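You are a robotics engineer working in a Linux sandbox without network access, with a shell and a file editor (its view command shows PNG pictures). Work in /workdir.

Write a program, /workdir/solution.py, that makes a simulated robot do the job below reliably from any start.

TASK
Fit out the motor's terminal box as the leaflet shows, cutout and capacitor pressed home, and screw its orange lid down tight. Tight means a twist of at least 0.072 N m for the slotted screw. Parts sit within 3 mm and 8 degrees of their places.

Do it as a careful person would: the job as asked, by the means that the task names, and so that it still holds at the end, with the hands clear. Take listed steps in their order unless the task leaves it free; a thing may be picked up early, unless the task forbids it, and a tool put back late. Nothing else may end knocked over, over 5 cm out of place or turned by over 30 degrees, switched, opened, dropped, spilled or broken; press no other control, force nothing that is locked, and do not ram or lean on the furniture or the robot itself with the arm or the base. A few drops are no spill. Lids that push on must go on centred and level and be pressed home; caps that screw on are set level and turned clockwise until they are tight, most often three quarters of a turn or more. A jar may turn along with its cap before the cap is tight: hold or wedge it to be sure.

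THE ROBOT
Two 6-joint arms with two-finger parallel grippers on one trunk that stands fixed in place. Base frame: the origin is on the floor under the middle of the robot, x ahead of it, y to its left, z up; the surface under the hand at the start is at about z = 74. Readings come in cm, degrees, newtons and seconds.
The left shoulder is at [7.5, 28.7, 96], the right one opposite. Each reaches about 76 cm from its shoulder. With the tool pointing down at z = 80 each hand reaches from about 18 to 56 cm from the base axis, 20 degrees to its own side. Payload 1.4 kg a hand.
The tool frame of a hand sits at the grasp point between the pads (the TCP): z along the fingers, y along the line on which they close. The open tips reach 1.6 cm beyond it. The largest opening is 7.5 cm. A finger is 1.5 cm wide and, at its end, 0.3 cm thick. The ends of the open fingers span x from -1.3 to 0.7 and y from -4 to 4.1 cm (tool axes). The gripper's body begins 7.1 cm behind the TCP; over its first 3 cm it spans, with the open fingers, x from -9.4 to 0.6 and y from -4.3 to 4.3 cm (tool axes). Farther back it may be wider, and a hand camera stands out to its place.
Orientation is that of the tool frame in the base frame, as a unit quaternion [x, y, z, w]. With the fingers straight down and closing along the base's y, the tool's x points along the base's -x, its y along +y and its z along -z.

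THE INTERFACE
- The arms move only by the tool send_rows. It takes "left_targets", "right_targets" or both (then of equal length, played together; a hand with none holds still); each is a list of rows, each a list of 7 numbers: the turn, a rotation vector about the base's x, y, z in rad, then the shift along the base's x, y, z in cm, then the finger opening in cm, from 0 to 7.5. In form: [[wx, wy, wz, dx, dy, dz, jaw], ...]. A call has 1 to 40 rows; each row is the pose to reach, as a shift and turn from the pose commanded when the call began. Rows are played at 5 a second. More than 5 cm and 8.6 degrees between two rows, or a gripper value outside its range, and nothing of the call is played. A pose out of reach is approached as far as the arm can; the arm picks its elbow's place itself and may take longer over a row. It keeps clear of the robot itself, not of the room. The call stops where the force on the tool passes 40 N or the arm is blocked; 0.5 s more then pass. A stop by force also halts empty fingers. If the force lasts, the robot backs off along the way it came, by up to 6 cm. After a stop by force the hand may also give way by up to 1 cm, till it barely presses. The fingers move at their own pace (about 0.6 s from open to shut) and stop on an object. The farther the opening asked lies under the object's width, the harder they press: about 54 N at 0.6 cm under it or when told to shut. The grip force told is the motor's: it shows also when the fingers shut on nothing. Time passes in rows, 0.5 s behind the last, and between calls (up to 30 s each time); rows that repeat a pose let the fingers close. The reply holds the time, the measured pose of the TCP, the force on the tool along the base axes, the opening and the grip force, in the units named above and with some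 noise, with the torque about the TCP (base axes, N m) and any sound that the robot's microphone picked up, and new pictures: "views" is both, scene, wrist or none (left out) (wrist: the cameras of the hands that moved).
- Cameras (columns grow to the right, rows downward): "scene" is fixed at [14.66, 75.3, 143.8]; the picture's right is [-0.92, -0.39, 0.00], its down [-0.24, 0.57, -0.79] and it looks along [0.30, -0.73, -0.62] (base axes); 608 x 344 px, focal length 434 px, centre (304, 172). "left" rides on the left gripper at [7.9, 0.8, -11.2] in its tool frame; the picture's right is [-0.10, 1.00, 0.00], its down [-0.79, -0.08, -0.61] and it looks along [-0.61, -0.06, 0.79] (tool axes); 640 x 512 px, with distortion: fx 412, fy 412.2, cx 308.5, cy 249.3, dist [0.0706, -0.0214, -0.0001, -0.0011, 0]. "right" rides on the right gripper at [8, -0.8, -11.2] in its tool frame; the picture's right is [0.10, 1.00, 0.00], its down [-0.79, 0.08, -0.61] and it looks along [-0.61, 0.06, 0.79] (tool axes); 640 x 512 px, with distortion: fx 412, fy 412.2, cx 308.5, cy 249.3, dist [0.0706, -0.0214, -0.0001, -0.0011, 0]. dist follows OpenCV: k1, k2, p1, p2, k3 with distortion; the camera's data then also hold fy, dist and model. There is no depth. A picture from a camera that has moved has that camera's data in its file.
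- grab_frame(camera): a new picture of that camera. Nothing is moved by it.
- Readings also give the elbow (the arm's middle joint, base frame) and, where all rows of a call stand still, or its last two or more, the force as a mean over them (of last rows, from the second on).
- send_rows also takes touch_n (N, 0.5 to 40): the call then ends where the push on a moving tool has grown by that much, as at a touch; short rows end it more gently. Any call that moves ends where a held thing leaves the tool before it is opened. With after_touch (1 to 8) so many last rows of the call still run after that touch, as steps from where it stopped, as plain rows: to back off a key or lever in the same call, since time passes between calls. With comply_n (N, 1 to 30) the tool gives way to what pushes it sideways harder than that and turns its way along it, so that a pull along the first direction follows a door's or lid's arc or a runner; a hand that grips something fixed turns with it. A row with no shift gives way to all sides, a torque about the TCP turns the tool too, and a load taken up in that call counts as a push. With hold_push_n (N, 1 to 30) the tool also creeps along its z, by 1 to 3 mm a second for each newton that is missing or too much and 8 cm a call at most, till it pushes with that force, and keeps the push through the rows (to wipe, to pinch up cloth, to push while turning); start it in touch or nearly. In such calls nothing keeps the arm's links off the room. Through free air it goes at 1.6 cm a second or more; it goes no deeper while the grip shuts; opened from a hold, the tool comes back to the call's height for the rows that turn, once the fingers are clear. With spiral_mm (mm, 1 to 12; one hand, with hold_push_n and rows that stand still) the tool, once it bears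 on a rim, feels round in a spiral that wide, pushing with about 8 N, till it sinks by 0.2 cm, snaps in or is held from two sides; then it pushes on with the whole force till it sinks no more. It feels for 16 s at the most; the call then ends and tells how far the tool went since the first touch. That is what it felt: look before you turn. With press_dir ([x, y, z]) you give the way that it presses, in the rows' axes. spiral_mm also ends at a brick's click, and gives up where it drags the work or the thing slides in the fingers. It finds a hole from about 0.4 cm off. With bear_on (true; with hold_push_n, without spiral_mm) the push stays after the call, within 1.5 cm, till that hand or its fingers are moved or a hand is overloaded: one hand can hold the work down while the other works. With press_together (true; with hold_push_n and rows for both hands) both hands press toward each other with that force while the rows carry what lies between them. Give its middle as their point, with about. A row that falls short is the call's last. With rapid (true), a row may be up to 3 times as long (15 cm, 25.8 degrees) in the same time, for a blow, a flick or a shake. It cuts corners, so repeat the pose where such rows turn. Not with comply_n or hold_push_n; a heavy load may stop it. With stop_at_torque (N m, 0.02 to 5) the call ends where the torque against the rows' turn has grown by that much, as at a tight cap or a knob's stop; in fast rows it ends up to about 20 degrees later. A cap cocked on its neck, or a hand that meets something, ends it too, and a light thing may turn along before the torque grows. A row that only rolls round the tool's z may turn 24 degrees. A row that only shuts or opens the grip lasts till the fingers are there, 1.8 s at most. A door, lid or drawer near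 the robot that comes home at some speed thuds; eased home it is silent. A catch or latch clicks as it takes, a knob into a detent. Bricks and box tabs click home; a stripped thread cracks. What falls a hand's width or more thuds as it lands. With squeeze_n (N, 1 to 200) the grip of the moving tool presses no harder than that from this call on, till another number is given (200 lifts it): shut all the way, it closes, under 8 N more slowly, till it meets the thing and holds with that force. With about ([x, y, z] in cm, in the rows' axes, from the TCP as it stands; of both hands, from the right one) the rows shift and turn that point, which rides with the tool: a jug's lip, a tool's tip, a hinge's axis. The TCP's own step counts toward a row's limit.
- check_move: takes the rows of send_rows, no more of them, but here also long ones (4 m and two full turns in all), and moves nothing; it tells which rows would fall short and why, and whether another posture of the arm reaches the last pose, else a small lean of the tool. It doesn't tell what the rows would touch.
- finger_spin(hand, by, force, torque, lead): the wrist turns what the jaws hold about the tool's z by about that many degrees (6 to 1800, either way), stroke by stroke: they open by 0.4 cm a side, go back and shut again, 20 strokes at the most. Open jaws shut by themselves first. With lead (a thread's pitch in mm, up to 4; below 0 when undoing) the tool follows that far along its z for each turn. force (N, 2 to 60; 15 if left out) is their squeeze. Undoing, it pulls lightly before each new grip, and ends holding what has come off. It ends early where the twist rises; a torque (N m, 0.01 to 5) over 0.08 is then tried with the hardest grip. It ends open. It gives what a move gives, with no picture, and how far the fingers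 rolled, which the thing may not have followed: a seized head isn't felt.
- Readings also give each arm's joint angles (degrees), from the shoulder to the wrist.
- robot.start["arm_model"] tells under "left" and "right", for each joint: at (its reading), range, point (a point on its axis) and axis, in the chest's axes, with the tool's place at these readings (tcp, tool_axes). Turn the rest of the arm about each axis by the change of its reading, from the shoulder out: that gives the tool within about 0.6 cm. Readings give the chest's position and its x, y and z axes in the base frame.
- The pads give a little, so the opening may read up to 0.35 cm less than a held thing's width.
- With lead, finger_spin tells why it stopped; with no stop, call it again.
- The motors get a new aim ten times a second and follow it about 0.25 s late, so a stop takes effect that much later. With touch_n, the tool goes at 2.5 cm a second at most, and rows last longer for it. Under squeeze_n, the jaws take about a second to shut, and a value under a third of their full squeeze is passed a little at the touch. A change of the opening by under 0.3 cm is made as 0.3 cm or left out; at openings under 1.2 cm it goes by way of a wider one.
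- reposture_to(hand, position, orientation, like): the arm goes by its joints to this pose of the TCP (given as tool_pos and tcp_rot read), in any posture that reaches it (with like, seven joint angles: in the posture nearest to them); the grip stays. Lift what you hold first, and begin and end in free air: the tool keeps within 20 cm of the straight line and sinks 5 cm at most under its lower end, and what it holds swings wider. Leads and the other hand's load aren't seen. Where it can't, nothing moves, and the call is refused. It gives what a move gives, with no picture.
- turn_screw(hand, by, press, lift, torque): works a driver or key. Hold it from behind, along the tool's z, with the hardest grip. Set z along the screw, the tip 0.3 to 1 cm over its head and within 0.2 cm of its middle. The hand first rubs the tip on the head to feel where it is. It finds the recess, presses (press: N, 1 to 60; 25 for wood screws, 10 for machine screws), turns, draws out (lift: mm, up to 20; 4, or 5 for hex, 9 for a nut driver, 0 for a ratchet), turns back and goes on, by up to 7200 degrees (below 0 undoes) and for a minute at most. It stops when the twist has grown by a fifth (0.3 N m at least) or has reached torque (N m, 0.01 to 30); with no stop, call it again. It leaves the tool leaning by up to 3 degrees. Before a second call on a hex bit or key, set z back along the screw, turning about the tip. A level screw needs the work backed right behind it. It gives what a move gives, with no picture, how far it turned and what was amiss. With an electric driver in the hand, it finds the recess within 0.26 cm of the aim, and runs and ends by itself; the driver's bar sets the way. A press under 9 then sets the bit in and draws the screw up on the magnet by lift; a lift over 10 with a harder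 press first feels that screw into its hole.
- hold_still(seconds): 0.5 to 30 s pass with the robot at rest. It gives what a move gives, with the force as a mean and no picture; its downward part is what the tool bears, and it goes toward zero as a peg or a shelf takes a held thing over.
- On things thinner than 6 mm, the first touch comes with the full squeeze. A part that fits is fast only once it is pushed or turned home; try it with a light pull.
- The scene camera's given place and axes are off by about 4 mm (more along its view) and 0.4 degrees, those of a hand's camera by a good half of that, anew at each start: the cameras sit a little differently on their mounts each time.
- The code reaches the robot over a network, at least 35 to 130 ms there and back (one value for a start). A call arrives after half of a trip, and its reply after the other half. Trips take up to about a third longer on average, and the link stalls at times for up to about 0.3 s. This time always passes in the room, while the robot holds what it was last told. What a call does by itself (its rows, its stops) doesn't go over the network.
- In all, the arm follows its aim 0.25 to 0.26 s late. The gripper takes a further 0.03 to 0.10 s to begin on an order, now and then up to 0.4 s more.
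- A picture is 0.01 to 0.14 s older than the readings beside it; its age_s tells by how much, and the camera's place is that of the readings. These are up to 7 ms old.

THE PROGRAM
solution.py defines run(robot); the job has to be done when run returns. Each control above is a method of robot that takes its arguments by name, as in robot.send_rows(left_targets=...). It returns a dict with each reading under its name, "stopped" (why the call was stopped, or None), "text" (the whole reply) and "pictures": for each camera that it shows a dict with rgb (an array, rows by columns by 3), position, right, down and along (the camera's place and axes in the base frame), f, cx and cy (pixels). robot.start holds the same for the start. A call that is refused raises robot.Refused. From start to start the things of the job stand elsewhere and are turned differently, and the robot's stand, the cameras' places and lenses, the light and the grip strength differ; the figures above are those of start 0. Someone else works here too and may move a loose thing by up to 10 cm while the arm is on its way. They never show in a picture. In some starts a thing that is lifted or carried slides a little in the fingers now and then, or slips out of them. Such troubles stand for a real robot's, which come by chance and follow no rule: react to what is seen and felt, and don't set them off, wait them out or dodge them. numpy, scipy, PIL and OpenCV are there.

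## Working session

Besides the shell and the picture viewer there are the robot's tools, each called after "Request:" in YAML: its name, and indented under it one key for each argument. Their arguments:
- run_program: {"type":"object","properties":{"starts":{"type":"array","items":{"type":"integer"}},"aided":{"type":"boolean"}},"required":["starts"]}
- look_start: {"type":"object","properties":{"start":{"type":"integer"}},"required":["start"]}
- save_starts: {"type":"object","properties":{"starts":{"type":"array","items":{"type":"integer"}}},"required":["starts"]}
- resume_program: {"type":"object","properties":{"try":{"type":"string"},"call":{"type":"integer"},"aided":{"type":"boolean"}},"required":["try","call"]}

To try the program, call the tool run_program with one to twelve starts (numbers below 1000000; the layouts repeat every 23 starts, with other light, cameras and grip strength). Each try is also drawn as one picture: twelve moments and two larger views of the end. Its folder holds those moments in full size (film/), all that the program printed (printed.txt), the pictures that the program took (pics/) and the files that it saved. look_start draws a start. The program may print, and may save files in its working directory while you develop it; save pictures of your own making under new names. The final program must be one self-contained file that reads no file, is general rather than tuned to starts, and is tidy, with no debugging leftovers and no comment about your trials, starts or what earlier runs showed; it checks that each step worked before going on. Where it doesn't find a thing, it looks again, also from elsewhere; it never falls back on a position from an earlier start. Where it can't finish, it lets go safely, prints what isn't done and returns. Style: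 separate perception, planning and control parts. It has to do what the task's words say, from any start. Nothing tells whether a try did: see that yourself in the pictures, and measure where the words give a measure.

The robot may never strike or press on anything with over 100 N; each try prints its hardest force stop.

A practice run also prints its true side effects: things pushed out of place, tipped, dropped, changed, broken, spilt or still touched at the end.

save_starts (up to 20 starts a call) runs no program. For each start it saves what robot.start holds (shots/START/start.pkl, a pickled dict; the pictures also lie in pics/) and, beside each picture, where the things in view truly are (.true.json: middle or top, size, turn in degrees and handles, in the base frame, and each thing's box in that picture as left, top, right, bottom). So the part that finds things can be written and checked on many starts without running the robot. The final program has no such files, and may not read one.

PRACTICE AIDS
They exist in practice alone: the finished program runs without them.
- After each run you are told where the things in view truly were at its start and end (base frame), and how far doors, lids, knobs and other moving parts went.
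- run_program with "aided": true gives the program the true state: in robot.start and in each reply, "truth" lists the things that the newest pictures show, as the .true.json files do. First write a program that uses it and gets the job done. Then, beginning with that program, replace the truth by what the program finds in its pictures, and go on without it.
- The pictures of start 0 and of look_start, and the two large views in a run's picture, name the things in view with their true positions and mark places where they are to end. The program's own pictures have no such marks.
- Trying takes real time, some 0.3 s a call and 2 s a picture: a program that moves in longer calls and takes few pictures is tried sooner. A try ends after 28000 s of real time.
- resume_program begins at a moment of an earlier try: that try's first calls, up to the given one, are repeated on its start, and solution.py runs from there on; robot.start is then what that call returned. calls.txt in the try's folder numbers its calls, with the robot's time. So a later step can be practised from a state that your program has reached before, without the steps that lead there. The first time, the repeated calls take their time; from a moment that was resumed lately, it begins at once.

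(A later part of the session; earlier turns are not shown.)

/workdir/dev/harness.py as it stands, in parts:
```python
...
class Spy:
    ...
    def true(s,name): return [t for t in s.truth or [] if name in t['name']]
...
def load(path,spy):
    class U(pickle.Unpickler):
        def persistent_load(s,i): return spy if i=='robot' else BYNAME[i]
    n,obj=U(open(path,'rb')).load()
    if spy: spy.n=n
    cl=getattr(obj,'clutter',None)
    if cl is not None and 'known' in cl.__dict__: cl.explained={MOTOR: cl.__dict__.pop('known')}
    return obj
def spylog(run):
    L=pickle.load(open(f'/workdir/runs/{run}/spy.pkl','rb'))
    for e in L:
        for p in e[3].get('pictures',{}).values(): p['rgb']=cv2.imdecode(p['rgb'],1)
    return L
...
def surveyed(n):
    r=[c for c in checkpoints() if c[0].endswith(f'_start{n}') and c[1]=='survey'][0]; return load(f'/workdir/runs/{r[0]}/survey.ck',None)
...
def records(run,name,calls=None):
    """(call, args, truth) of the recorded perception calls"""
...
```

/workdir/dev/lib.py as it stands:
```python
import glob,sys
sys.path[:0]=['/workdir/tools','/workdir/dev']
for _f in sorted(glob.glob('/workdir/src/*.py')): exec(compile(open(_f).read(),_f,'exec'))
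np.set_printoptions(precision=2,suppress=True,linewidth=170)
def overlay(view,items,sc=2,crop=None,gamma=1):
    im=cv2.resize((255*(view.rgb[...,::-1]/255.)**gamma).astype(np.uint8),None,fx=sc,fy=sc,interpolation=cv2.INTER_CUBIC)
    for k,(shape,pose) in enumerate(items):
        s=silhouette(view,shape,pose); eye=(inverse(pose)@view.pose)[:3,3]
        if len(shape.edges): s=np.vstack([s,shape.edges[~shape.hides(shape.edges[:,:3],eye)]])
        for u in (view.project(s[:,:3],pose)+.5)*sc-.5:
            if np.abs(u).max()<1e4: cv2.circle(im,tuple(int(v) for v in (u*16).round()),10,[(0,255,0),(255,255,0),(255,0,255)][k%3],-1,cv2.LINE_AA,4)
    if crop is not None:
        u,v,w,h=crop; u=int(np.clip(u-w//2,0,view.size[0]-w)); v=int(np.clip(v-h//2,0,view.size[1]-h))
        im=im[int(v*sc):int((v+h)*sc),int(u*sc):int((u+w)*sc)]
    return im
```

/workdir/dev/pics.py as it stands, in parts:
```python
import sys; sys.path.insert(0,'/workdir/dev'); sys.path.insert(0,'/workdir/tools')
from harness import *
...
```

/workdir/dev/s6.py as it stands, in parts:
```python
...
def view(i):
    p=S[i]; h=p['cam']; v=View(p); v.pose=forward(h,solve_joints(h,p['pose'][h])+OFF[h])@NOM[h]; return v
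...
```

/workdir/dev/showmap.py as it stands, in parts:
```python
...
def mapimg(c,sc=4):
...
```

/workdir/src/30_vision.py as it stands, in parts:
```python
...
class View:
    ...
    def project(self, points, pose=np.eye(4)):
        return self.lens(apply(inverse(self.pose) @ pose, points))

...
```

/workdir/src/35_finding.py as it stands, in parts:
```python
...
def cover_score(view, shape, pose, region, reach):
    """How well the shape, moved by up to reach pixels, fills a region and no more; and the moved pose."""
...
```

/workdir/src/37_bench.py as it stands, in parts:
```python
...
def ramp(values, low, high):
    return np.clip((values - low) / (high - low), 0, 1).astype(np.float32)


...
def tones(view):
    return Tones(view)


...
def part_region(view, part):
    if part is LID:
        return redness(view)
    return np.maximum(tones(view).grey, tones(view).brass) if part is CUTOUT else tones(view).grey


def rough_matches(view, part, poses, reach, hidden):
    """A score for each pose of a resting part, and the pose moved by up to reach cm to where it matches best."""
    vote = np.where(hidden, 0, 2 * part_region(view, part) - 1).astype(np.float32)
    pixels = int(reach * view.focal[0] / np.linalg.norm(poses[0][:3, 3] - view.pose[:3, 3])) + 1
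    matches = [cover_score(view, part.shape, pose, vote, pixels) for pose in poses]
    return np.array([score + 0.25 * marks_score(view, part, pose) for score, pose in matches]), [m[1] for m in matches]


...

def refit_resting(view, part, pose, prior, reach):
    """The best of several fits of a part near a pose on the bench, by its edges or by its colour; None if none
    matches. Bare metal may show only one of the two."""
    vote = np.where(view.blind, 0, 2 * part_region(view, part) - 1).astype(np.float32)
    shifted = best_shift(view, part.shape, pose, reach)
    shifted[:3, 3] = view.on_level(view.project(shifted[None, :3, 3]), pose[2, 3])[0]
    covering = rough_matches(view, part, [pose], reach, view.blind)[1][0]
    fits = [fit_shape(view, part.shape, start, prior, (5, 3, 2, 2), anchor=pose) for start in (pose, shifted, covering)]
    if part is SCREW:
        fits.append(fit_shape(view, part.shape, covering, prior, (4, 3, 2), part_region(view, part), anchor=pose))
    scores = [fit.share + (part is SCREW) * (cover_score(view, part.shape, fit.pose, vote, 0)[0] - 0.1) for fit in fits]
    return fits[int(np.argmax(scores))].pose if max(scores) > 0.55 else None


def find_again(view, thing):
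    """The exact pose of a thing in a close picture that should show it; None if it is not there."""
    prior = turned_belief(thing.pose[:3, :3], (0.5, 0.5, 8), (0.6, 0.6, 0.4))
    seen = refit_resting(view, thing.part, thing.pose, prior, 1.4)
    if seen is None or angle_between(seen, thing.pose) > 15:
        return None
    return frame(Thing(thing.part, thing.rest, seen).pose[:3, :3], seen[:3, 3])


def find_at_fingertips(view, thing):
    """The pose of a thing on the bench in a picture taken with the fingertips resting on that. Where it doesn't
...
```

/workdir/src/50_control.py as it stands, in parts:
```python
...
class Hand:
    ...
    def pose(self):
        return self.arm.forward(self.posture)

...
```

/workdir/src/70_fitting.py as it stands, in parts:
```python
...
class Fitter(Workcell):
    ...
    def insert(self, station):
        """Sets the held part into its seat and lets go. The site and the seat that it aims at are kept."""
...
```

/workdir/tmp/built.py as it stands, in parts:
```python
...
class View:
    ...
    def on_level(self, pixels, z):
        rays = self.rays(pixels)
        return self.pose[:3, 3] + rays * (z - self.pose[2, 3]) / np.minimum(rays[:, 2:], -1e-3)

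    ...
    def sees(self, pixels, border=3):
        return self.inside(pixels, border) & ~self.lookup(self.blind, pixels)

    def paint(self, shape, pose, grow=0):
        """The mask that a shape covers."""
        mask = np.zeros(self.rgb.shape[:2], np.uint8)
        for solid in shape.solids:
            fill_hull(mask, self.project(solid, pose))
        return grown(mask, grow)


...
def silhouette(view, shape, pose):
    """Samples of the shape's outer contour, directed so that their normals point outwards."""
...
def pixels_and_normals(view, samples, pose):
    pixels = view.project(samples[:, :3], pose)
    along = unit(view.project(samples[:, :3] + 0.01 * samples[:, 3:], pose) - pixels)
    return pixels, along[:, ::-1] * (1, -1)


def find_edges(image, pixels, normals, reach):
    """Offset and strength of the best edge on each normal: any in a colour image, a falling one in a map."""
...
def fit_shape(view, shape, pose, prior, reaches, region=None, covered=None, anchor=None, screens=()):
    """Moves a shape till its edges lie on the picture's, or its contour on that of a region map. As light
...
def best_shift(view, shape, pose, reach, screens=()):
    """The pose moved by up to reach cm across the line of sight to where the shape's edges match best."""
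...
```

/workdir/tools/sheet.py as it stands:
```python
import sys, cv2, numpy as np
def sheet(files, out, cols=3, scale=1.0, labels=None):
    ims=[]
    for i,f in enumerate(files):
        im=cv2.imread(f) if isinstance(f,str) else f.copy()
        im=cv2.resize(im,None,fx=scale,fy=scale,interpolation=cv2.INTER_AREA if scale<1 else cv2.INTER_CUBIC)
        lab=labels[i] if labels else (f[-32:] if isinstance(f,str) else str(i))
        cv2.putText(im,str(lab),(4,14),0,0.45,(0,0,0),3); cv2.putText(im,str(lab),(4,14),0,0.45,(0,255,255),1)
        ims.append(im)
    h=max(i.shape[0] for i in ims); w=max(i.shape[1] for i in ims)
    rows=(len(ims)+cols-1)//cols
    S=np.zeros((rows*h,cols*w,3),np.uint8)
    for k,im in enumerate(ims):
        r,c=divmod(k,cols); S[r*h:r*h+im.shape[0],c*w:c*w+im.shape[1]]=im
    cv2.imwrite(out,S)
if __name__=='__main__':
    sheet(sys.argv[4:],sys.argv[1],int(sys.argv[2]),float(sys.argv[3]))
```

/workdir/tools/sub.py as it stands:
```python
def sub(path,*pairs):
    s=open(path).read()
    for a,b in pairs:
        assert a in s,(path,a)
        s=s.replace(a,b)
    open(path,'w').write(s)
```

View /workdir/tmp/a.png

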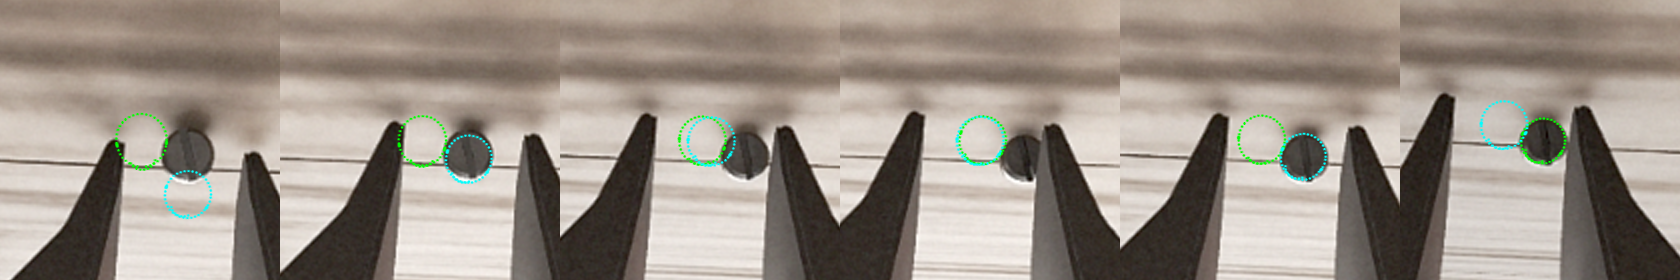

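```bash
cd /workdir; sed -n 95,228p src/30_vision.py; cd dev; cat > t7.py <<'EOF'
from harness import *
ims=[]
for n,(v,t),tr in records('066_start56','find_at_fingertips',(338,340,342,344)):
    u=v.project(t.pose[None,:3,3])[0].astype(int); sl=np.s_[u[1]-70:u[1]+70,u[0]-70:u[0]+70]
    T=tones(v); print(v.wood)
    ims.append(np.vstack([v.rgb[sl][...,::-1]]+[np.dstack([(255*np.clip(m[sl],0,1)).astype(np.uint8)]*3) for m in (T.grey,T.light/1.5)]))
cv2.imwrite('/workdir/tmp/a.png',cv2.resize(np.hstack(ims),None,fx=2,fy=2))
EOF
python t7.py
```

```text
        ends = np.r_[0, np.cumsum(np.linalg.norm(steps, axis=1))]
        at = np.arange(shape.spacing / 2, ends[-1], shape.spacing)
        side = np.searchsorted(ends, at) - 1
        along = unit(steps[side])
        samples.append(np.c_[loop[side] + along * (at - ends[side])[:, None], along])
    samples = np.vstack(samples)
    pixels, normals = pixels_and_normals(view, samples, pose)
    probe = pixels + 1.5 * normals
    free = np.ones(len(samples), bool)
    for hull in hulls:
        steps = np.roll(hull, -1, 0) - hull
        offset = probe[:, None] - hull
        free &= (steps[:, 0] * offset[..., 1] - steps[:, 1] * offset[..., 0]).min(1) < 0
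    return samples[free]


def pixels_and_normals(view, samples, pose):
    pixels = view.project(samples[:, :3], pose)
    along = unit(view.project(samples[:, :3] + 0.01 * samples[:, 3:], pose) - pixels)
    return pixels, along[:, ::-1] * (1, -1)


def find_edges(image, pixels, normals, reach):
    """Offset and strength of the best edge on each normal: any in a colour image, a falling one in a map."""
    steps = np.arange(-reach - 1.5, reach + 1.51, 0.5)
    across = pixels[:, None] + steps[None, :, None] * normals[:, None]
    along = (normals[:, ::-1] * (1, -1))[:, None]
    values = sum(sample(image, across + k * along) for k in (-1, 0, 1)) / 3
    change = values[:, :-2] - values[:, 2:]
    if image.ndim == 3:
        slope = np.linalg.norm(change, axis=2) * np.sqrt(90 / np.clip(values.mean((1, 2)), 35, 90))[:, None]
    else:
        slope = 255 * change
    steps = steps[1:-1]
    peak = (slope[:, 1:-1] >= slope[:, :-2]) & (slope[:, 1:-1] > slope[:, 2:])
    merit = np.where(peak, np.sqrt(np.clip(slope[:, 1:-1], 0, 60)) * np.exp(-((steps[1:-1] / reach) ** 2)), 0)
    best, row = merit.argmax(1) + 1, np.arange(len(pixels))
    before, at, after = slope[row, best - 1], slope[row, best], slope[row, best + 1]
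    fine = np.clip(0.5 * (before - after) / np.minimum(before - 2 * at + after, -1e-6), -1, 1)
    return steps[best] + 0.5 * fine, np.where(merit.max(1) > 0, at, 0)


class Fit:
    """A shape's pose, with what the picture told about it (an information matrix in the shape's axes)."""

    def __init__(self, pose, information=np.zeros((6, 6)), share=0.0, count=0):
        self.pose, self.information, self.share, self.count = pose, information, share, count


def belief(turn, place):
    """An information matrix from uncertainties about three axes (degrees) and along them (cm)."""
    return np.diag(1 / np.r_[np.radians(np.broadcast_to(turn, 3)), np.broadcast_to(place, 3)] ** 2)


def visible_edges(view, shape, pose, inner, screens):
    """The samples of a shape's edges that no other shape hides, and which of them are on its contour."""
    samples = silhouette(view, shape, pose)
    contour = len(samples)
    if inner and len(shape.edges):
        eye = (inverse(pose) @ view.pose)[:3, 3]
        samples = np.vstack([samples, shape.edges[~shape.hides(shape.edges[:, :3], eye)]])
    visible = np.ones(len(samples), bool)
    for screen, where in screens:
        into = inverse(where)
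        visible &= ~screen.hides(apply(into @ pose, samples[:, :3]), (into @ view.pose)[:3, 3], -0.1)
    return samples[visible], np.flatnonzero(visible) < contour


def fit_shape(view, shape, pose, prior, reaches, region=None, covered=None, anchor=None, screens=()):
    """Moves a shape till its edges lie on the picture's, or its contour on that of a region map. As light
    spills over a contour, this may lie a fraction of a pixel too far in or out all round."""
    anchor = pose if anchor is None else anchor
    image = view.image if region is None else region
    result = Fit(pose)
    for reach in reaches:
        samples, contour = visible_edges(view, shape, pose, region is None, screens)
        pixels, normals = pixels_and_normals(view, samples, pose)
        usable = view.sees(pixels)
        if covered is not None:
            usable &= ~view.lookup(covered, pixels)
        if usable.sum() < 8:
            return Fit(pose)
        points, contour, pixels, normals = samples[usable, :3], contour[usable], pixels[usable], normals[usable]
        offset, strength = find_edges(image, pixels, normals, reach)
        found, scale = pixels + offset[:, None] * normals, max(0.5, reach / 4)
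        for _ in range(4):
            now = view.project(points, pose)
            miss = np.sum((found - now) * normals, 1)
            nudged = [view.project(points, pose @ from_twist(step)) for step in 1e-3 * np.eye(6)]
            slope = np.stack([np.sum((n - now) * normals, 1) for n in nudged], 1) * 1e3
            weight = (strength > 5) * np.minimum(strength / 15, 1) / (1 + (miss / scale) ** 2) / (2 * scale) ** 2
            spill = weight * contour / np.sqrt(weight @ contour + 1 / 0.25**2)
            information = slope.T @ (slope * weight[:, None]) - np.outer(spill @ slope, spill @ slope)
            pull = slope.T @ (weight * miss - spill * (spill @ miss)) - prior @ twist(inverse(anchor) @ pose)
            pose = pose @ from_twist(np.linalg.solve(information + prior, pull))
        good = (strength > 5) & (np.abs(miss) < 2 * scale)
        result = Fit(pose, information, good.mean(), int(good.sum()))
    return result


def redness(view):
    """A soft map of the box's red and the lid's orange."""
    red, green, blue = np.moveaxis(view.image, 2, 0)
    return np.clip(((red - (green + blue) / 2) / (red + 15) - 0.33) / 0.12, 0, 1)


def moved_in_picture(view, pose, pixels):
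    """A pose moved across the line of sight by so many pixels."""
    here = view.project(pose[None, :3, 3])
    before, after = view.rays(np.vstack([here, here + pixels]))
    return frame(pose[:3, :3], pose[:3, 3] + (after - before) * np.linalg.norm(pose[:3, 3] - view.pose[:3, 3]))


@functools.lru_cache(maxsize=2)
def edge_maps(view):
    """For eight directions of the normal, how clear an edge there is near each pixel of a half-sized picture."""
    small = cv2.resize(view.image, None, fx=0.5, fy=0.5, interpolation=cv2.INTER_AREA)
    across, down = (cv2.Sobel(small, -1, *order) / 4 for order in ((1, 0), (0, 1)))
    slopes = np.array([np.linalg.norm(across * np.cos(a) + down * np.sin(a), axis=2) for a in np.arange(8) * np.pi / 8])
    clear = np.sqrt(np.clip(slopes - np.roll(slopes, 4, 0) - 3, 0, 60)).astype(np.float32)
    clear[:, grown(view.blind, 2)[::2, ::2]] = 1.5
    return np.array([cv2.GaussianBlur(layer, (0, 0), 1.0) for layer in clear])


def best_shift(view, shape, pose, reach, screens=()):
    """The pose moved by up to reach cm across the line of sight to where the shape's edges match best."""
    pad = int(reach * view.focal[0] / np.linalg.norm(pose[:3, 3] - view.pose[:3, 3]) / 2) + 1
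    maps = np.pad(edge_maps(view), ((0, 0), (pad, pad), (pad, pad)), constant_values=1.5)
    pixels, normals = pixels_and_normals(view, visible_edges(view, shape, pose, True, screens)[0], pose)
    layers = np.round(np.arctan2(normals[:, 1], normals[:, 0]) * 8 / np.pi).astype(int) % 8
    score, inside = np.zeros((2 * pad + 1,) * 2), view.inside(pixels)
    for (column, row), layer in zip((pixels[inside] / 2 + 0.25).astype(int), layers[inside]):
        score += maps[layer, row : row + 2 * pad + 1, column : column + 2 * pad + 1]
    return moved_in_picture(view, pose, 2 * (np.array(cv2.minMaxLoc(score)[3]) - pad))
[ 0.25 -0.03]
[ 0.25 -0.03]
[ 0.25 -0.03]
[ 0.25 -0.03]
```

View /workdir/tmp/a.png

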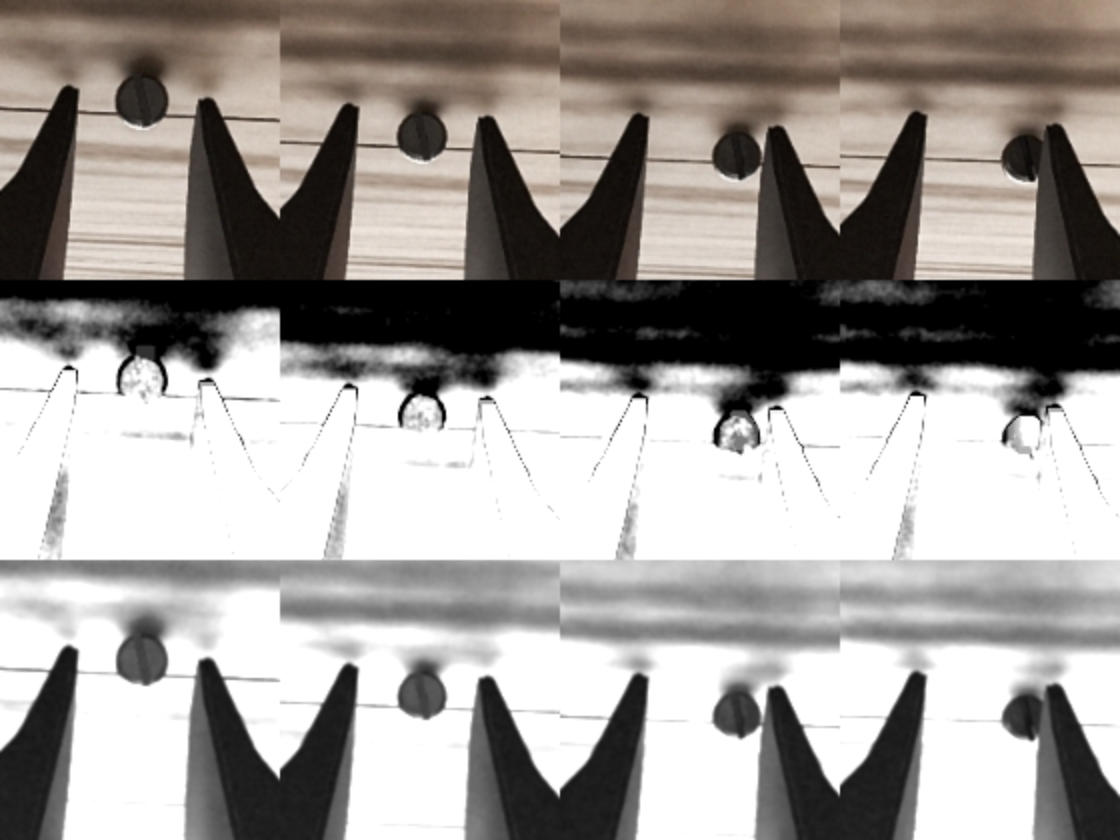

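```bash
cd /workdir; sed -n 1,94p src/30_vision.py; grep -n "def cover_score" -A16 src/35_finding.py; ls dev; ls runs | awk -F_ '{print $1}' | uniq -c | tail -15
```

```text
# ======================================================================================
# Perception: pictures, and fitting shapes to them.
# ======================================================================================


class View:
    """A picture with the camera's pose in the base frame and a mask of what the own hand hides."""

    def __init__(self, picture):
        self.rgb = np.ascontiguousarray(picture["rgb"])
        self.size = np.array(self.rgb.shape[1::-1])
        self.focal = np.array([picture["f"], picture.get("fy", picture["f"])], float)
        self.centre = np.array([picture["cx"], picture["cy"]], float)
        self.dist = np.array(picture.get("dist", np.zeros(5)), float)
        axes = np.array([picture["right"], picture["down"], picture["along"]], float).T
        self.pose = frame(nearest_rotation(axes), picture["position"])
        self.blind = np.zeros(self.rgb.shape[:2], bool)

    @property
    @functools.lru_cache(maxsize=3)
    def image(self):
        return cv2.GaussianBlur(self.rgb.astype(np.float32), (0, 0), 0.7)

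    def lens(self, local):
        """Pixels of points given in the camera's frame."""
        xy = np.clip(local[..., :2] / np.maximum(local[..., 2:], 0.5), -1.6, 1.6)
        x, y = xy[..., 0], xy[..., 1]
        k1, k2, p1, p2, k3 = self.dist
        r2 = x * x + y * y
        radial = 1 + r2 * (k1 + r2 * (k2 + r2 * k3))
        bent = [x * radial + 2 * p1 * x * y + p2 * (r2 + 2 * x * x), y * radial + p1 * (r2 + 2 * y * y) + 2 * p2 * x * y]
        return np.stack(bent, -1) * self.focal + self.centre

    def project(self, points, pose=np.eye(4)):
        return self.lens(apply(inverse(self.pose) @ pose, points))

    def rays(self, pixels):
        pixels = np.asarray(pixels, float).reshape(-1, 2)
        local = np.c_[(pixels - self.centre) / self.focal, np.ones(len(pixels))]
        for _ in range(5):
            local[:, :2] += (pixels - self.lens(local)) / self.focal
        return unit(local @ self.pose[:3, :3].T)

    def on_level(self, pixels, z):
        rays = self.rays(pixels)
        return self.pose[:3, 3] + rays * (z - self.pose[2, 3]) / np.minimum(rays[:, 2:], -1e-3)

    def inside(self, pixels, border=3):
        return np.all((pixels > border) & (pixels < self.size - 1 - border), axis=-1)

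    def lookup(self, mask, pixels):
        at = np.clip(np.round(pixels).astype(int), 0, self.size - 1)
        return mask[at[..., 1], at[..., 0]]

    def sees(self, pixels, border=3):
        return self.inside(pixels, border) & ~self.lookup(self.blind, pixels)

    def paint(self, shape, pose, grow=0):
        """The mask that a shape covers."""
        mask = np.zeros(self.rgb.shape[:2], np.uint8)
        for solid in shape.solids:
            fill_hull(mask, self.project(solid, pose))
        return grown(mask, grow)


def fill_hull(mask, pixels):
    hull = cv2.convexHull(pixels.astype(np.float32))
    cv2.fillConvexPoly(mask, np.round(hull * 16).astype(np.int32), 1, shift=4)


def grown(mask, pixels):
    """A mask widened by so many pixels, or narrowed if the number is negative."""
    if pixels == 0:
        return mask > 0
    disc = cv2.getStructuringElement(cv2.MORPH_ELLIPSE, (2 * abs(pixels) + 1,) * 2)
    return (cv2.dilate if pixels > 0 else cv2.erode)(mask.astype(np.uint8), disc) > 0


def sample(image, pixels):
    at = np.asarray(pixels, np.float32)
    return cv2.remap(image, at[..., 0], at[..., 1], cv2.INTER_LINEAR, borderMode=cv2.BORDER_REPLICATE)


def silhouette(view, shape, pose):
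    """Samples of the shape's outer contour, directed so that their normals point outwards."""
    hulls, samples = [], []
    for solid in shape.solids:
        flat = view.project(solid, pose)
        order = cv2.convexHull(flat.astype(np.float32), returnPoints=False).ravel()
        hulls.append(flat[order])
        loop = solid[np.r_[order, order[0]]]
        steps = np.diff(loop, axis=0)
105:def cover_score(view, shape, pose, region, reach):
106-    """How well the shape, moved by up to reach pixels, fills a region and no more; and the moved pose."""
107-    flat = view.project(shape.points, pose)
108-    ring = int(np.clip(np.sqrt(np.ptp(flat, axis=0).prod()) / 8, 2, 8))
109-    corner = np.floor(flat.min(0)).astype(int) - ring - 1
110-    size = np.ceil(flat.max(0)).astype(int) + ring + 2 - corner
111-    if size.max() > 600:
112-        return -1.0, pose
113-    mask = np.zeros(size[::-1], np.uint8)
114-    for solid in shape.solids:
115-        fill_hull(mask, view.project(solid, pose) - corner)
116-    template = 2 * mask.astype(np.float32) - grown(mask, ring)
117-    offset = np.float32([[1, 0, reach - corner[0]], [0, 1, reach - corner[1]]])
118-    window = cv2.warpAffine(region, offset, tuple(int(s) for s in size + 2 * reach), flags=cv2.INTER_NEAREST)
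119-    _, score, _, at = cv2.minMaxLoc(cv2.matchTemplate(window, template, cv2.TM_CCORR))
120-    here = view.project(pose[None, :3, 3])
121-    before, after = view.on_level(np.vstack([here, here + np.array(at) - reach]), pose[2, 3])
__pycache__
akin.py
bias.py
boxba.py
boxobs.py
caldbg.py
calls.py
chain.py
cmdtrack.py
edge.py
errfit.py
errfit2.py
ex.py
exp1.py
exp10.py
exp11.py
exp12.py
exp13.py
exp14.py
exp15.py
exp16.py
exp17.py
exp18.py
exp19.py
exp2.py
exp20.py
exp21.py
exp22.py
exp23.py
exp24.py
exp25.py
exp26.py
exp27.py
exp3.py
exp4.py
exp5.py
exp6.py
exp7.py
exp8.py
exp9.py
findtest.py
fingerfit.py
fitbox.py
fric.py
full.py
hard.py
hard2.py
harness.py
heldset.py
kin.py
leaf.py
leaf2.py
lib.py
lidba.py
measure.py
mounts.py
partba.py
pics.py
plantest.py
plat.py
refresh.py
run1.py
s6.py
sag.py
sag2.py
sag3.py
scr1.py
scr2.py
scr3.py
scr4.py
scr5.py
scr6.py
scr7.py
short.py
showmap.py
spyshow.py
sv.py
t1.py
t2.py
t3.py
t4.py
t5.py
t6.py
t7.py
t8.py
tracer.py
vis0.py
why.py
why2.py
      1 052
      4 053
     10 054
      9 055
      1 056
      1 057
      1 058
      1 059
      4 060
      1 061
      1 062
     12 063
     12 064
     12 065
     12 066
```

```bash
cd /workdir/dev; cat > t7.py <<'EOF'
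from harness import *
def dbg(view, part, pose, prior, reach):
    vote = np.where(view.blind, 0, 2 * part_region(view, part) - 1).astype(np.float32)
    shifted = best_shift(view, part.shape, pose, reach)
    shifted[:3, 3] = view.on_level(view.project(shifted[None, :3, 3]), pose[2, 3])[0]
    covering = rough_matches(view, part, [pose], reach, view.blind)[1][0]
    fits = [fit_shape(view, part.shape, start, prior, (5, 3, 2, 2), anchor=pose) for start in (pose, shifted, covering)]
    fits.append(fit_shape(view, part.shape, covering, prior, (4, 3, 2), part_region(view, part), anchor=pose))
    for f in fits: print('  ',view.project(f.pose[None,:3,3])[0]-view.project(pose[None,:3,3])[0],f'{f.share:.2f} {f.count} {cover_score(view, part.shape, f.pose, vote, 0)[0]:.2f}')
lib.refit_resting=dbg
for n,(v,t),tr in records('066_start56','find_at_fingertips',(338,340,342,344)):
    print(n); find_at_fingertips(v,t)
EOF
python t7.py
```

```text
338
   [1.14 0.15] 0.43 22 0.41
   [ -0.58 -18.59] 0.60 31 0.23
   [-21.48 -25.09] 0.75 30 0.39
   [-22.81 -26.72] 0.74 28 0.41
340
   [-0.12 -2.83] 0.62 32 0.11
   [-0.15 -2.83] 0.62 32 0.11
   [-22.88  -9.05] 0.73 27 0.40
   [-21.18  -9.71] 0.62 24 0.43
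342
   [-4.29 -0.45] 0.55 28 0.55
   [16.39  6.41] 0.74 35 0.05
   [-4.1 -3. ] 0.42 22 0.45
   [-4.06 -1.96] 0.38 20 0.44
344
   [ 0.9  -0.23] 0.60 31 0.53
   [21.08  8.09] 0.89 32 0.21
   [ 1.11 -0.28] 0.61 31 0.53
   [ 0.95 -0.82] 0.37 19 0.53
```

```bash
cd /workdir; cat > /tmp/e.py <<'EOF'
import sys; sys.path.insert(0,'/workdir/tools')
from sub import sub
sub('/workdir/src/37_bench.py',('''def refit_resting(''','''def stands_out(view, part, pose):
    """How much a part's outline sets off its colour from the surroundings, and how sharp it is; each up to 1."""
    inner, outer = view.paint(part.shape, pose), view.paint(part.shape, pose, 5)
    inside, ring = (part_region(view, part)[mask & ~view.blind] for mask in (inner, outer & ~inner))
    pixels, normals = pixels_and_normals(view, silhouette(view, part.shape, pose), pose)
    sharp = ramp(find_edges(view.image, pixels, normals, 1.5)[1], 4, 30)[view.sees(pixels)]
    return inside.sum() / (len(inside) + 9) - ring.sum() / (len(ring) + 1), sharp.sum() / (len(sharp) + 4)


def refit_resting('''),
('''    vote = np.where(view.blind, 0, 2 * part_region(view, part) - 1).astype(np.float32)
    shifted = best''','''    shifted = best'''),
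('''    scores = [fit.share + (part is SCREW) * (cover_score(view, part.shape, fit.pose, vote, 0)[0] - 0.1) for fit in fits]
''','''    scores = [fit.share / 2 + sum(stands_out(view, part, fit.pose)) if part is SCREW else fit.share for fit in fits]
'''))
EOF
python /tmp/e.py; cd dev; cat > t7.py <<'EOF'
from harness import *
new=lib.refit_resting; ims=[]; SC=[]
def both(view, part, pose, prior, reach):
    vote = np.where(view.blind, 0, 2 * part_region(view, part) - 1).astype(np.float32)
    shifted = best_shift(view, part.shape, pose, reach)
    shifted[:3, 3] = view.on_level(view.project(shifted[None, :3, 3]), pose[2, 3])[0]
    covering = rough_matches(view, part, [pose], reach, view.blind)[1][0]
    fits = [fit_shape(view, part.shape, start, prior, (5, 3, 2, 2), anchor=pose) for start in (pose, shifted, covering)]
    fits.append(fit_shape(view, part.shape, covering, prior, (4, 3, 2), part_region(view, part), anchor=pose))
    old=[f.share+cover_score(view, part.shape, f.pose, vote, 0)[0]-.1 for f in fits]
    nw=[f.share/2+sum(stands_out(view,part,f.pose)) for f in fits]
    a,b=fits[np.argmax(old)].pose,fits[np.argmax(nw)].pose; SC.append(max(nw))
    if np.linalg.norm(np.diff(view.project(np.array([a[:3,3],b[:3,3]])),axis=0))>4 or max(nw)<.9:
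        im=overlay(view,[(part.shape,b),(part.shape,a)],1.5,(*view.project(pose[None,:3,3])[0],100,100),.65).copy()
        cv2.putText(im,f'{run[1:3]}.{run[9:]}:{n} {max(nw):.2f}',(2,12),0,.4,(0,0,255)); ims.append(im)
    return b
lib.refit_resting=both
for run in sorted(r for r in os.listdir('/workdir/runs') if r[:3] in('065','066')):
    for name in ('find_at_fingertips','find_again'):
        try:
            for n,(v,t),tr in records(run,name):
                if t.part is SCREW: getattr(lib,name)(v,t)
        except FileNotFoundError: pass
print(len(SC),np.percentile(SC,[1,5,25,50]),len(ims))
ims=ims[:70]; ims+=[0*ims[0]]*(-len(ims)%10)
cv2.imwrite('/workdir/tmp/a.png',np.vstack([np.hstack(ims[k:k+10]) for k in range(0,len(ims),10)]))
EOF
time python t7.py
```

```text
760 [1.05 1.15 1.38 1.57] 35
real	3m48.779s
user	3m25.887s
sys	0m3.583s
```

View /workdir/tmp/a.png

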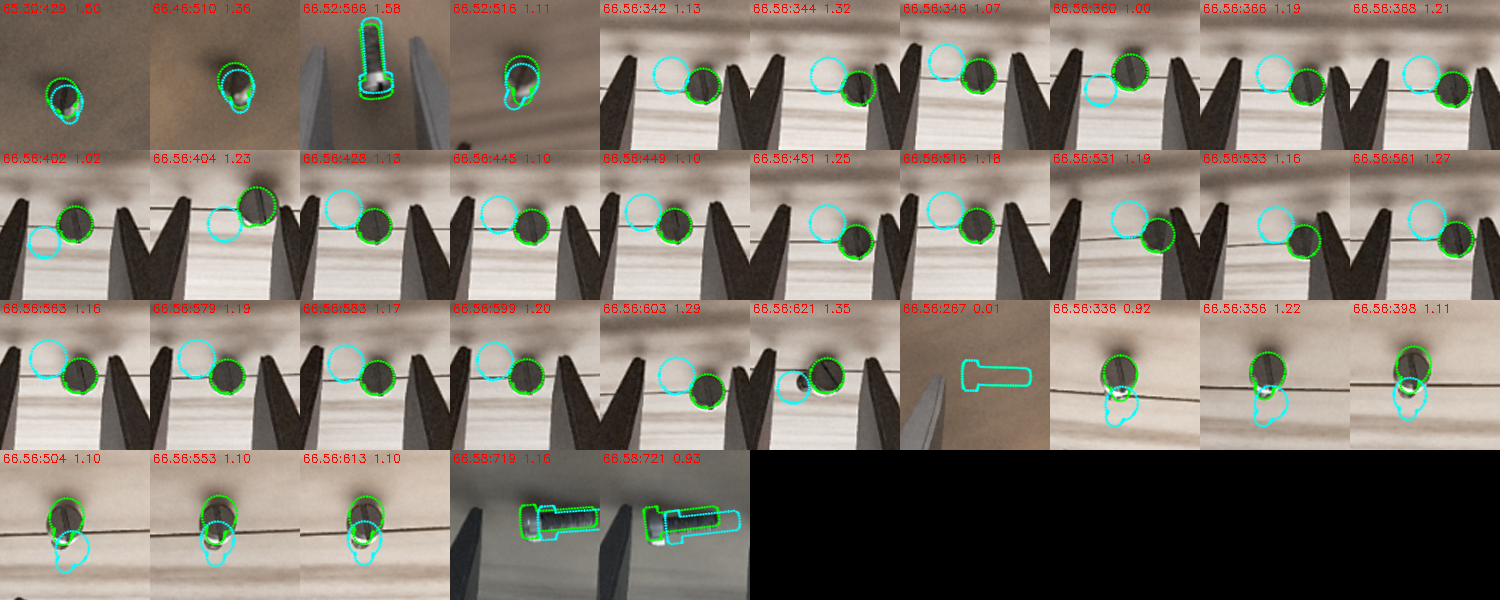

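```bash
cd /workdir; cat > /tmp/e.py <<'EOF'
import sys; sys.path.insert(0,'/workdir/tools')
from sub import sub
sub('/workdir/src/37_bench.py',('''fit.share / 2 + sum(stands_out(view, part, fit.pose)) if part''','''fit.share / 2 + sum(stands_out(view, part, fit.pose)) - 0.2 if part'''))
EOF
python /tmp/e.py; ls shots/8 shots/8/pics shots/11/pics; ls runs | grep -E "start(8|11|31|34|54|57)$"; cd dev; time python t5.py; cat showmap.py; sed -n 60,192p ../src/10_geometry.py
```

```text
shots/11/pics:
000_left.json
000_left.png
000_left.true.json
000_right.json
000_right.png
000_right.true.json
000_scene.json
000_scene.png
000_scene.true.json

shots/8:
pics
start.pkl

shots/8/pics:
000_left.json
000_left.png
000_left.true.json
000_right.json
000_right.png
000_right.true.json
000_scene.json
000_scene.png
000_scene.true.json
011_start11
027_start8
029_start8
030_start8
053_start8
054_start11
064_start31
064_start34
8 grommet [60.03  2.05]
  left 0 -0.8 [  9   1 -12] z[ 0.1 -0.8 -0.5] x[-0.7  0.3 -0.7] q[-15  82  34  32 -52 -15]
  left 7.5 0.1 [-3 -5 -6] z[ 0.1 -0.8 -0.6] x[ 0.1  0.6 -0.8] q[-17  83  28  38 -46 -60]
  right 0 0.9 [  9  -1 -12] z[ 0.2  0.8 -0.5] x[-0.9  0.1 -0.4] q[ 17  89  30  17  47 -28]
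  right 7.5 0.3 [-1  5 -6] z[ 0.2  0.9 -0.3] x[-0.9  0.  -0.4] q[ 16  85  40   1  58 -35]
11 screw [ 54.   -32.46]
  right 0 0.9 [ 0 -3 -8] z[ 0.3  0.5 -0.8] x[0.5 0.7 0.6] q[ -18   52   96   21   32 -110]
  right 7.5 0.2 [-1  5 -6] z[ 0.7  0.3 -0.6] x[-0.6 -0.3 -0.8] q[-13  43 114 -23  26  28]
11 screw [ 17.55 -36.43]
  right 0 0.4 [ 0  3 -8] z[-0.4 -0.5 -0.7] x[-0.5 -0.6  0.7] q[ 16  42 138  36 -22  28]
  right 7.5 0.6 arm0 z[-0.2 -0.7 -0.7] x[-0.9 -0.1  0.4] q[ 10  34 142  32 -38  -2]
6 screw [65.09 -4.76]
  left 0 0.8 [ -4   0 -17] z[ 0.3 -0.7 -0.6] x[-0.1  0.7 -0.7] q[-26  84  28  25 -27 -40]
  left 7.5 1.0 [0 4 1] z[ 0.6 -0.5 -0.6] x[-0.4  0.5 -0.8] q[-26  80  35  16 -11 -17]
  right 0 1.3 [0 0 1] z[ 0.3  0.7 -0.7] x[ 0.1 -0.7 -0.7] q[16 83 28 35 37 59]
  right 7.5 0.9 [ 0 -4 -2] z[ 0.2  0.9 -0.5] x[ 0.6 -0.5 -0.6] q[13 83 32 25 52 86]
from harness import *
from sheet import sheet
def mapimg(c,sc=4):
    K=c.clutter; H=(K.field==0).sum(2); im=np.zeros(H.shape+(3,),np.uint8); im[K.top]=(90,110,130); im[K.bare>0]=(150,190,210)
    im[H>0]=cv2.applyColorMap((H*9).astype(np.uint8),cv2.COLORMAP_JET)[H>0]; im[K.known]=im[K.known]//2+60
    im=cv2.resize(im[::-1,::-1],None,fx=sc,fy=sc,interpolation=cv2.INTER_NEAREST); n=len(H)
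    px=lambda p:(int((n-.5-(p[1]-K.cells[0,0,1]))*sc),int((n-.5-(p[0]-K.cells[0,0,0]))*sc))
    for t in getattr(c,'truth',[]):
        r=cv2.boxPoints(((0,0),tuple(t['size'][:2]),t['yaw']))+t['centre'][:2]; cv2.polylines(im,[np.array([px(p) for p in r])],True,(255,255,255) if any(k in t['name'] for k in('leaflet','driver','motor')) else (0,0,0),1)
    for b in ARM_BASE.values(): cv2.circle(im,px(b),5,(0,255,0),-1)
    return im
if __name__=='__main__': sheet([mapimg(surveyed(s)) for s in eval(sys.argv[1])],'tmp/a.png',3)
    out[..., :3, 3] = pos
    out[..., 3, 3] = 1
    return out


def shift(x=0.0, y=0.0, z=0.0):
    return frame(pos=(x, y, z))


def inverse(pose):
    rot = np.swapaxes(pose[..., :3, :3], -1, -2)
    return frame(rot, -(rot @ pose[..., :3, 3:])[..., 0])


def apply(pose, points):
    return np.asarray(points, float) @ np.swapaxes(pose[..., :3, :3], -1, -2) + pose[..., None, :3, 3]


def twist(pose):
    """A pose as six numbers: its rotation vector, then its position."""
    return np.r_[log_rot(pose[:3, :3]), pose[:3, 3]]


def from_twist(values):
    return frame(exp_rot(values[:3]), values[3:6])


def angle_between(pose_a, pose_b):
    cosine = (np.sum(pose_a[..., :3, :3] * pose_b[..., :3, :3], axis=(-1, -2)) - 1) / 2
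    return np.degrees(np.arccos(np.clip(cosine, -1, 1)))


def heading(vector):
    return np.degrees(np.arctan2(vector[1], vector[0]))


def wrap(degrees, period=360.0):
    return (degrees + period / 2) % period - period / 2


def unit(vector):
    return vector / (np.linalg.norm(vector, axis=-1, keepdims=True) + 1e-12)


def first(items):
    return items[0]


def nearest_rotation(matrix):
    u, _, vt = np.linalg.svd(matrix)
    return u @ vt


# ======================================================================================
# Kinematics of an arm. Joints: base turn, shoulder, elbow, wrist pitch, wrist yaw, roll.
# ======================================================================================

ARM_BASE = {"left": np.array([6.0, 30.0, 96.0]), "right": np.array([6.0, -30.0, 96.0])}
SHOULDER_OUT, UPPER_ARM, WRIST_LINK = 2.0, 26.4, 7.41
FOREARM = np.array([-6.0, 0.0, 24.5])
WRIST_TO_TCP = np.array([4.4, 0.0, 16.62])
JOINT_LOW = np.radians([-145.0, -80.0, 24.0, -88.0, -88.0, -118.0])
JOINT_HIGH = np.radians([145.0, 118.0, 175.0, 88.0, 88.0, 118.0])
JOINT_STIFFNESS = np.array([80.0, 80.0, 80.0, 10.0, 10.0, 10.0])
LINK_WEIGHTS, UNSEEN_GIVE = (14.0, 10.0, 8.5, 8.0), 0.065


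class Arm:
    """An arm's model: the readings' own, or one corrected by a shift of the base and offsets of the joints."""

    def __init__(self, name, base_shift=np.zeros(3), offsets=np.zeros(6)):
        self.name, self.base, self.offsets = name, ARM_BASE[name] + base_shift, offsets

    def chain(self, q):
        """The tool's pose, the joints' axes and a point on each, for one or many postures."""
        q = np.asarray(q, float)
        base = axis_turn(2, q[..., 0])
        shoulder = self.base + base[..., :, 0] * SHOULDER_OUT
        elbow = shoulder + (base @ axis_turn(1, q[..., 1]))[..., :, 2] * UPPER_ARM
        pitch_joint = elbow + base @ axis_turn(1, q[..., 1] + q[..., 2]) @ FOREARM
        pitched = base @ axis_turn(1, q[..., 1] + q[..., 2] + q[..., 3] - np.pi)
        wrist = pitch_joint - pitched[..., :, 2] * WRIST_LINK
        yawed = pitched @ axis_turn(0, q[..., 4])
        rot = yawed @ axis_turn(2, q[..., 5]) @ DOWN
        side = base[..., :, 1]
        axes = np.stack([base[..., :, 2], side, side, side, pitched[..., :, 0], yawed[..., :, 2]], -2)
        points = np.stack([self.base + 0 * wrist, shoulder, elbow, pitch_joint, wrist, wrist], -2)
        return frame(rot, wrist + rot @ WRIST_TO_TCP), axes, points

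    def forward(self, q):
        return self.chain(q)[0]

    def jacobian(self, q):
        """Rows: the tool's turn (rad), then the TCP's shift (cm), for each joint."""
        tool, axes, points = self.chain(q)
        return np.vstack([axes.T, np.cross(axes, tool[:3, 3] - points).T])

    def give(self, q, point, newtons):
        """How far the joints give when a point of the tool pushes down with this force."""
        _, axes, points = self.chain(q)
        return -newtons * np.cross(axes, point - points)[..., 2] / 100 / JOINT_STIFFNESS

    def error(self, q):
        """The true joint angles less those read: the offsets, and the links' sag under their own weight."""
        tool, _, points = self.chain(q)
        centres = [*(points[1:4] + points[2:5]) / 2, apply(tool, [(-3.5, 0, -11)])[0]]
        sags = [self.give(q, c, w) * (np.arange(6) < n) for c, w, n in zip(centres, LINK_WEIGHTS, (2, 3, 4, 6))]
        return self.offsets + UNSEEN_GIVE * sum(sags)

    def solve(self, tool):
        """Elbow-up joint angles for one or many tool poses; the elbow is straight where out of reach."""
        rot = tool[..., :3, :3]
        wrist = tool[..., :3, 3] - rot @ WRIST_TO_TCP - self.base
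        turn = np.arctan2(wrist[..., 1], wrist[..., 0])
        local = axis_turn(2, -turn) @ rot @ DOWN
        pitch = np.arctan2(local[..., 0, 2], local[..., 2, 2])
        out = np.hypot(wrist[..., 0], wrist[..., 1]) - SHOULDER_OUT + WRIST_LINK * np.sin(pitch)
        up = wrist[..., 2] + WRIST_LINK * np.cos(pitch)
        fore = np.linalg.norm(FOREARM)
        bend = np.arccos(np.clip((out**2 + up**2 - UPPER_ARM**2 - fore**2) / (2 * UPPER_ARM * fore), -1, 1))
        shoulder = np.arctan2(out, up) - np.arctan2(fore * np.sin(bend), UPPER_ARM + fore * np.cos(bend))
        elbow = bend + np.arctan2(-FOREARM[0], FOREARM[2])
        yaw = -np.arcsin(np.clip(local[..., 1, 2], -1, 1))
        roll = np.arctan2(local[..., 1, 0], local[..., 1, 1])
        return np.stack([turn, shoulder, elbow, pitch + np.pi - shoulder - elbow, yaw, roll], -1)

    def limits(self):
        return JOINT_LOW + np.maximum(self.offsets, 0), JOINT_HIGH + np.minimum(self.offsets, 0)

    def room(self, q):
        """Degrees left to the nearest joint limit; negative where the posture is impossible."""
        low, high = self.limits()
        return np.degrees(np.minimum(q - low, high - q).min(-1))
real	0m7.054s
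user	0m6.782s
sys	0m0.378s
```

```bash
cd /workdir; python - <<'EOF'
import cv2,numpy as np,json
ims=[cv2.resize(cv2.imread(f'shots/{s}/pics/000_scene.png'),None,fx=1.5,fy=1.5,interpolation=cv2.INTER_CUBIC) for s in (8,11)]
cv2.imwrite('tmp/b.png',np.hstack(ims))
for s in (8,11):
    for t in json.load(open(f'shots/{s}/pics/000_scene.true.json')) if isinstance(json.load(open(f'shots/{s}/pics/000_scene.true.json')),list) else json.load(open(f'shots/{s}/pics/000_scene.true.json'))['things']:
        print(s,t['name'][:30],np.round(t.get('centre',t.get('top')),1),t.get('yaw'))
EOF
cd dev; python - <<'EOF'
from showmap import *
cv2.imwrite('/workdir/tmp/a.png',np.hstack([mapimg(surveyed(s),5) for s in (8,11)]))
EOF
```

```text
8 terminal block [31.6 -6.8 74.7] -145.0
8 cable grommet [60.   1.8 74.9] 178.0
8 hooded box lid [ 61.6 -16.5  75.7] -84.0
8 thermal cutout [ 50.6 -12.   74.9] -173.0
8 run capacitor [40.2 28.7 75.5] 174.0
8 slotted screw [ 35.5 -17.5  74.3] 179.0
8 slotted screw [34.4  7.3 74.3] 72.0
8 slotted screw [ 36.1 -11.1  74.4] 18.0
8 slotted screw [ 50.4 -19.6  74.3] -171.0
8 open pump motor [50.5  4.1 81.3] -90.0
8 blue wound pole [ 40.1 -40.   76.8] 0.0
8 blue wound pole [ 47.1 -40.   76.8] 0.0
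8 cross screwdriver [ 57.7 -40.5  84.8] -107.0
8 flat screwdriver [60.  28.2 85.3] -86.0
8 yellow wound pole [ 47.1 -47.   76.8] 0.0
11 terminal block [ 29.9 -23.6  74.7] -5.0
11 cable grommet [ 17.5 -27.   74.9] -173.0
11 hooded box lid [ 32.4 -48.5  75.7] 57.0
11 thermal cutout [53.6  0.1 74.9] -57.0
11 run capacitor [54.2 -8.4 75.5] 170.0
11 slotted screw [ 34.7 -10.8  74.3] 75.0
11 open pump motor [ 42.1 -29.3  81.3] -135.0
11 cross screwdriver [ 15.7 -65.9  84.8] -152.0
11 leaflet [ 57.2 -54.4  87.3] -127.0
```

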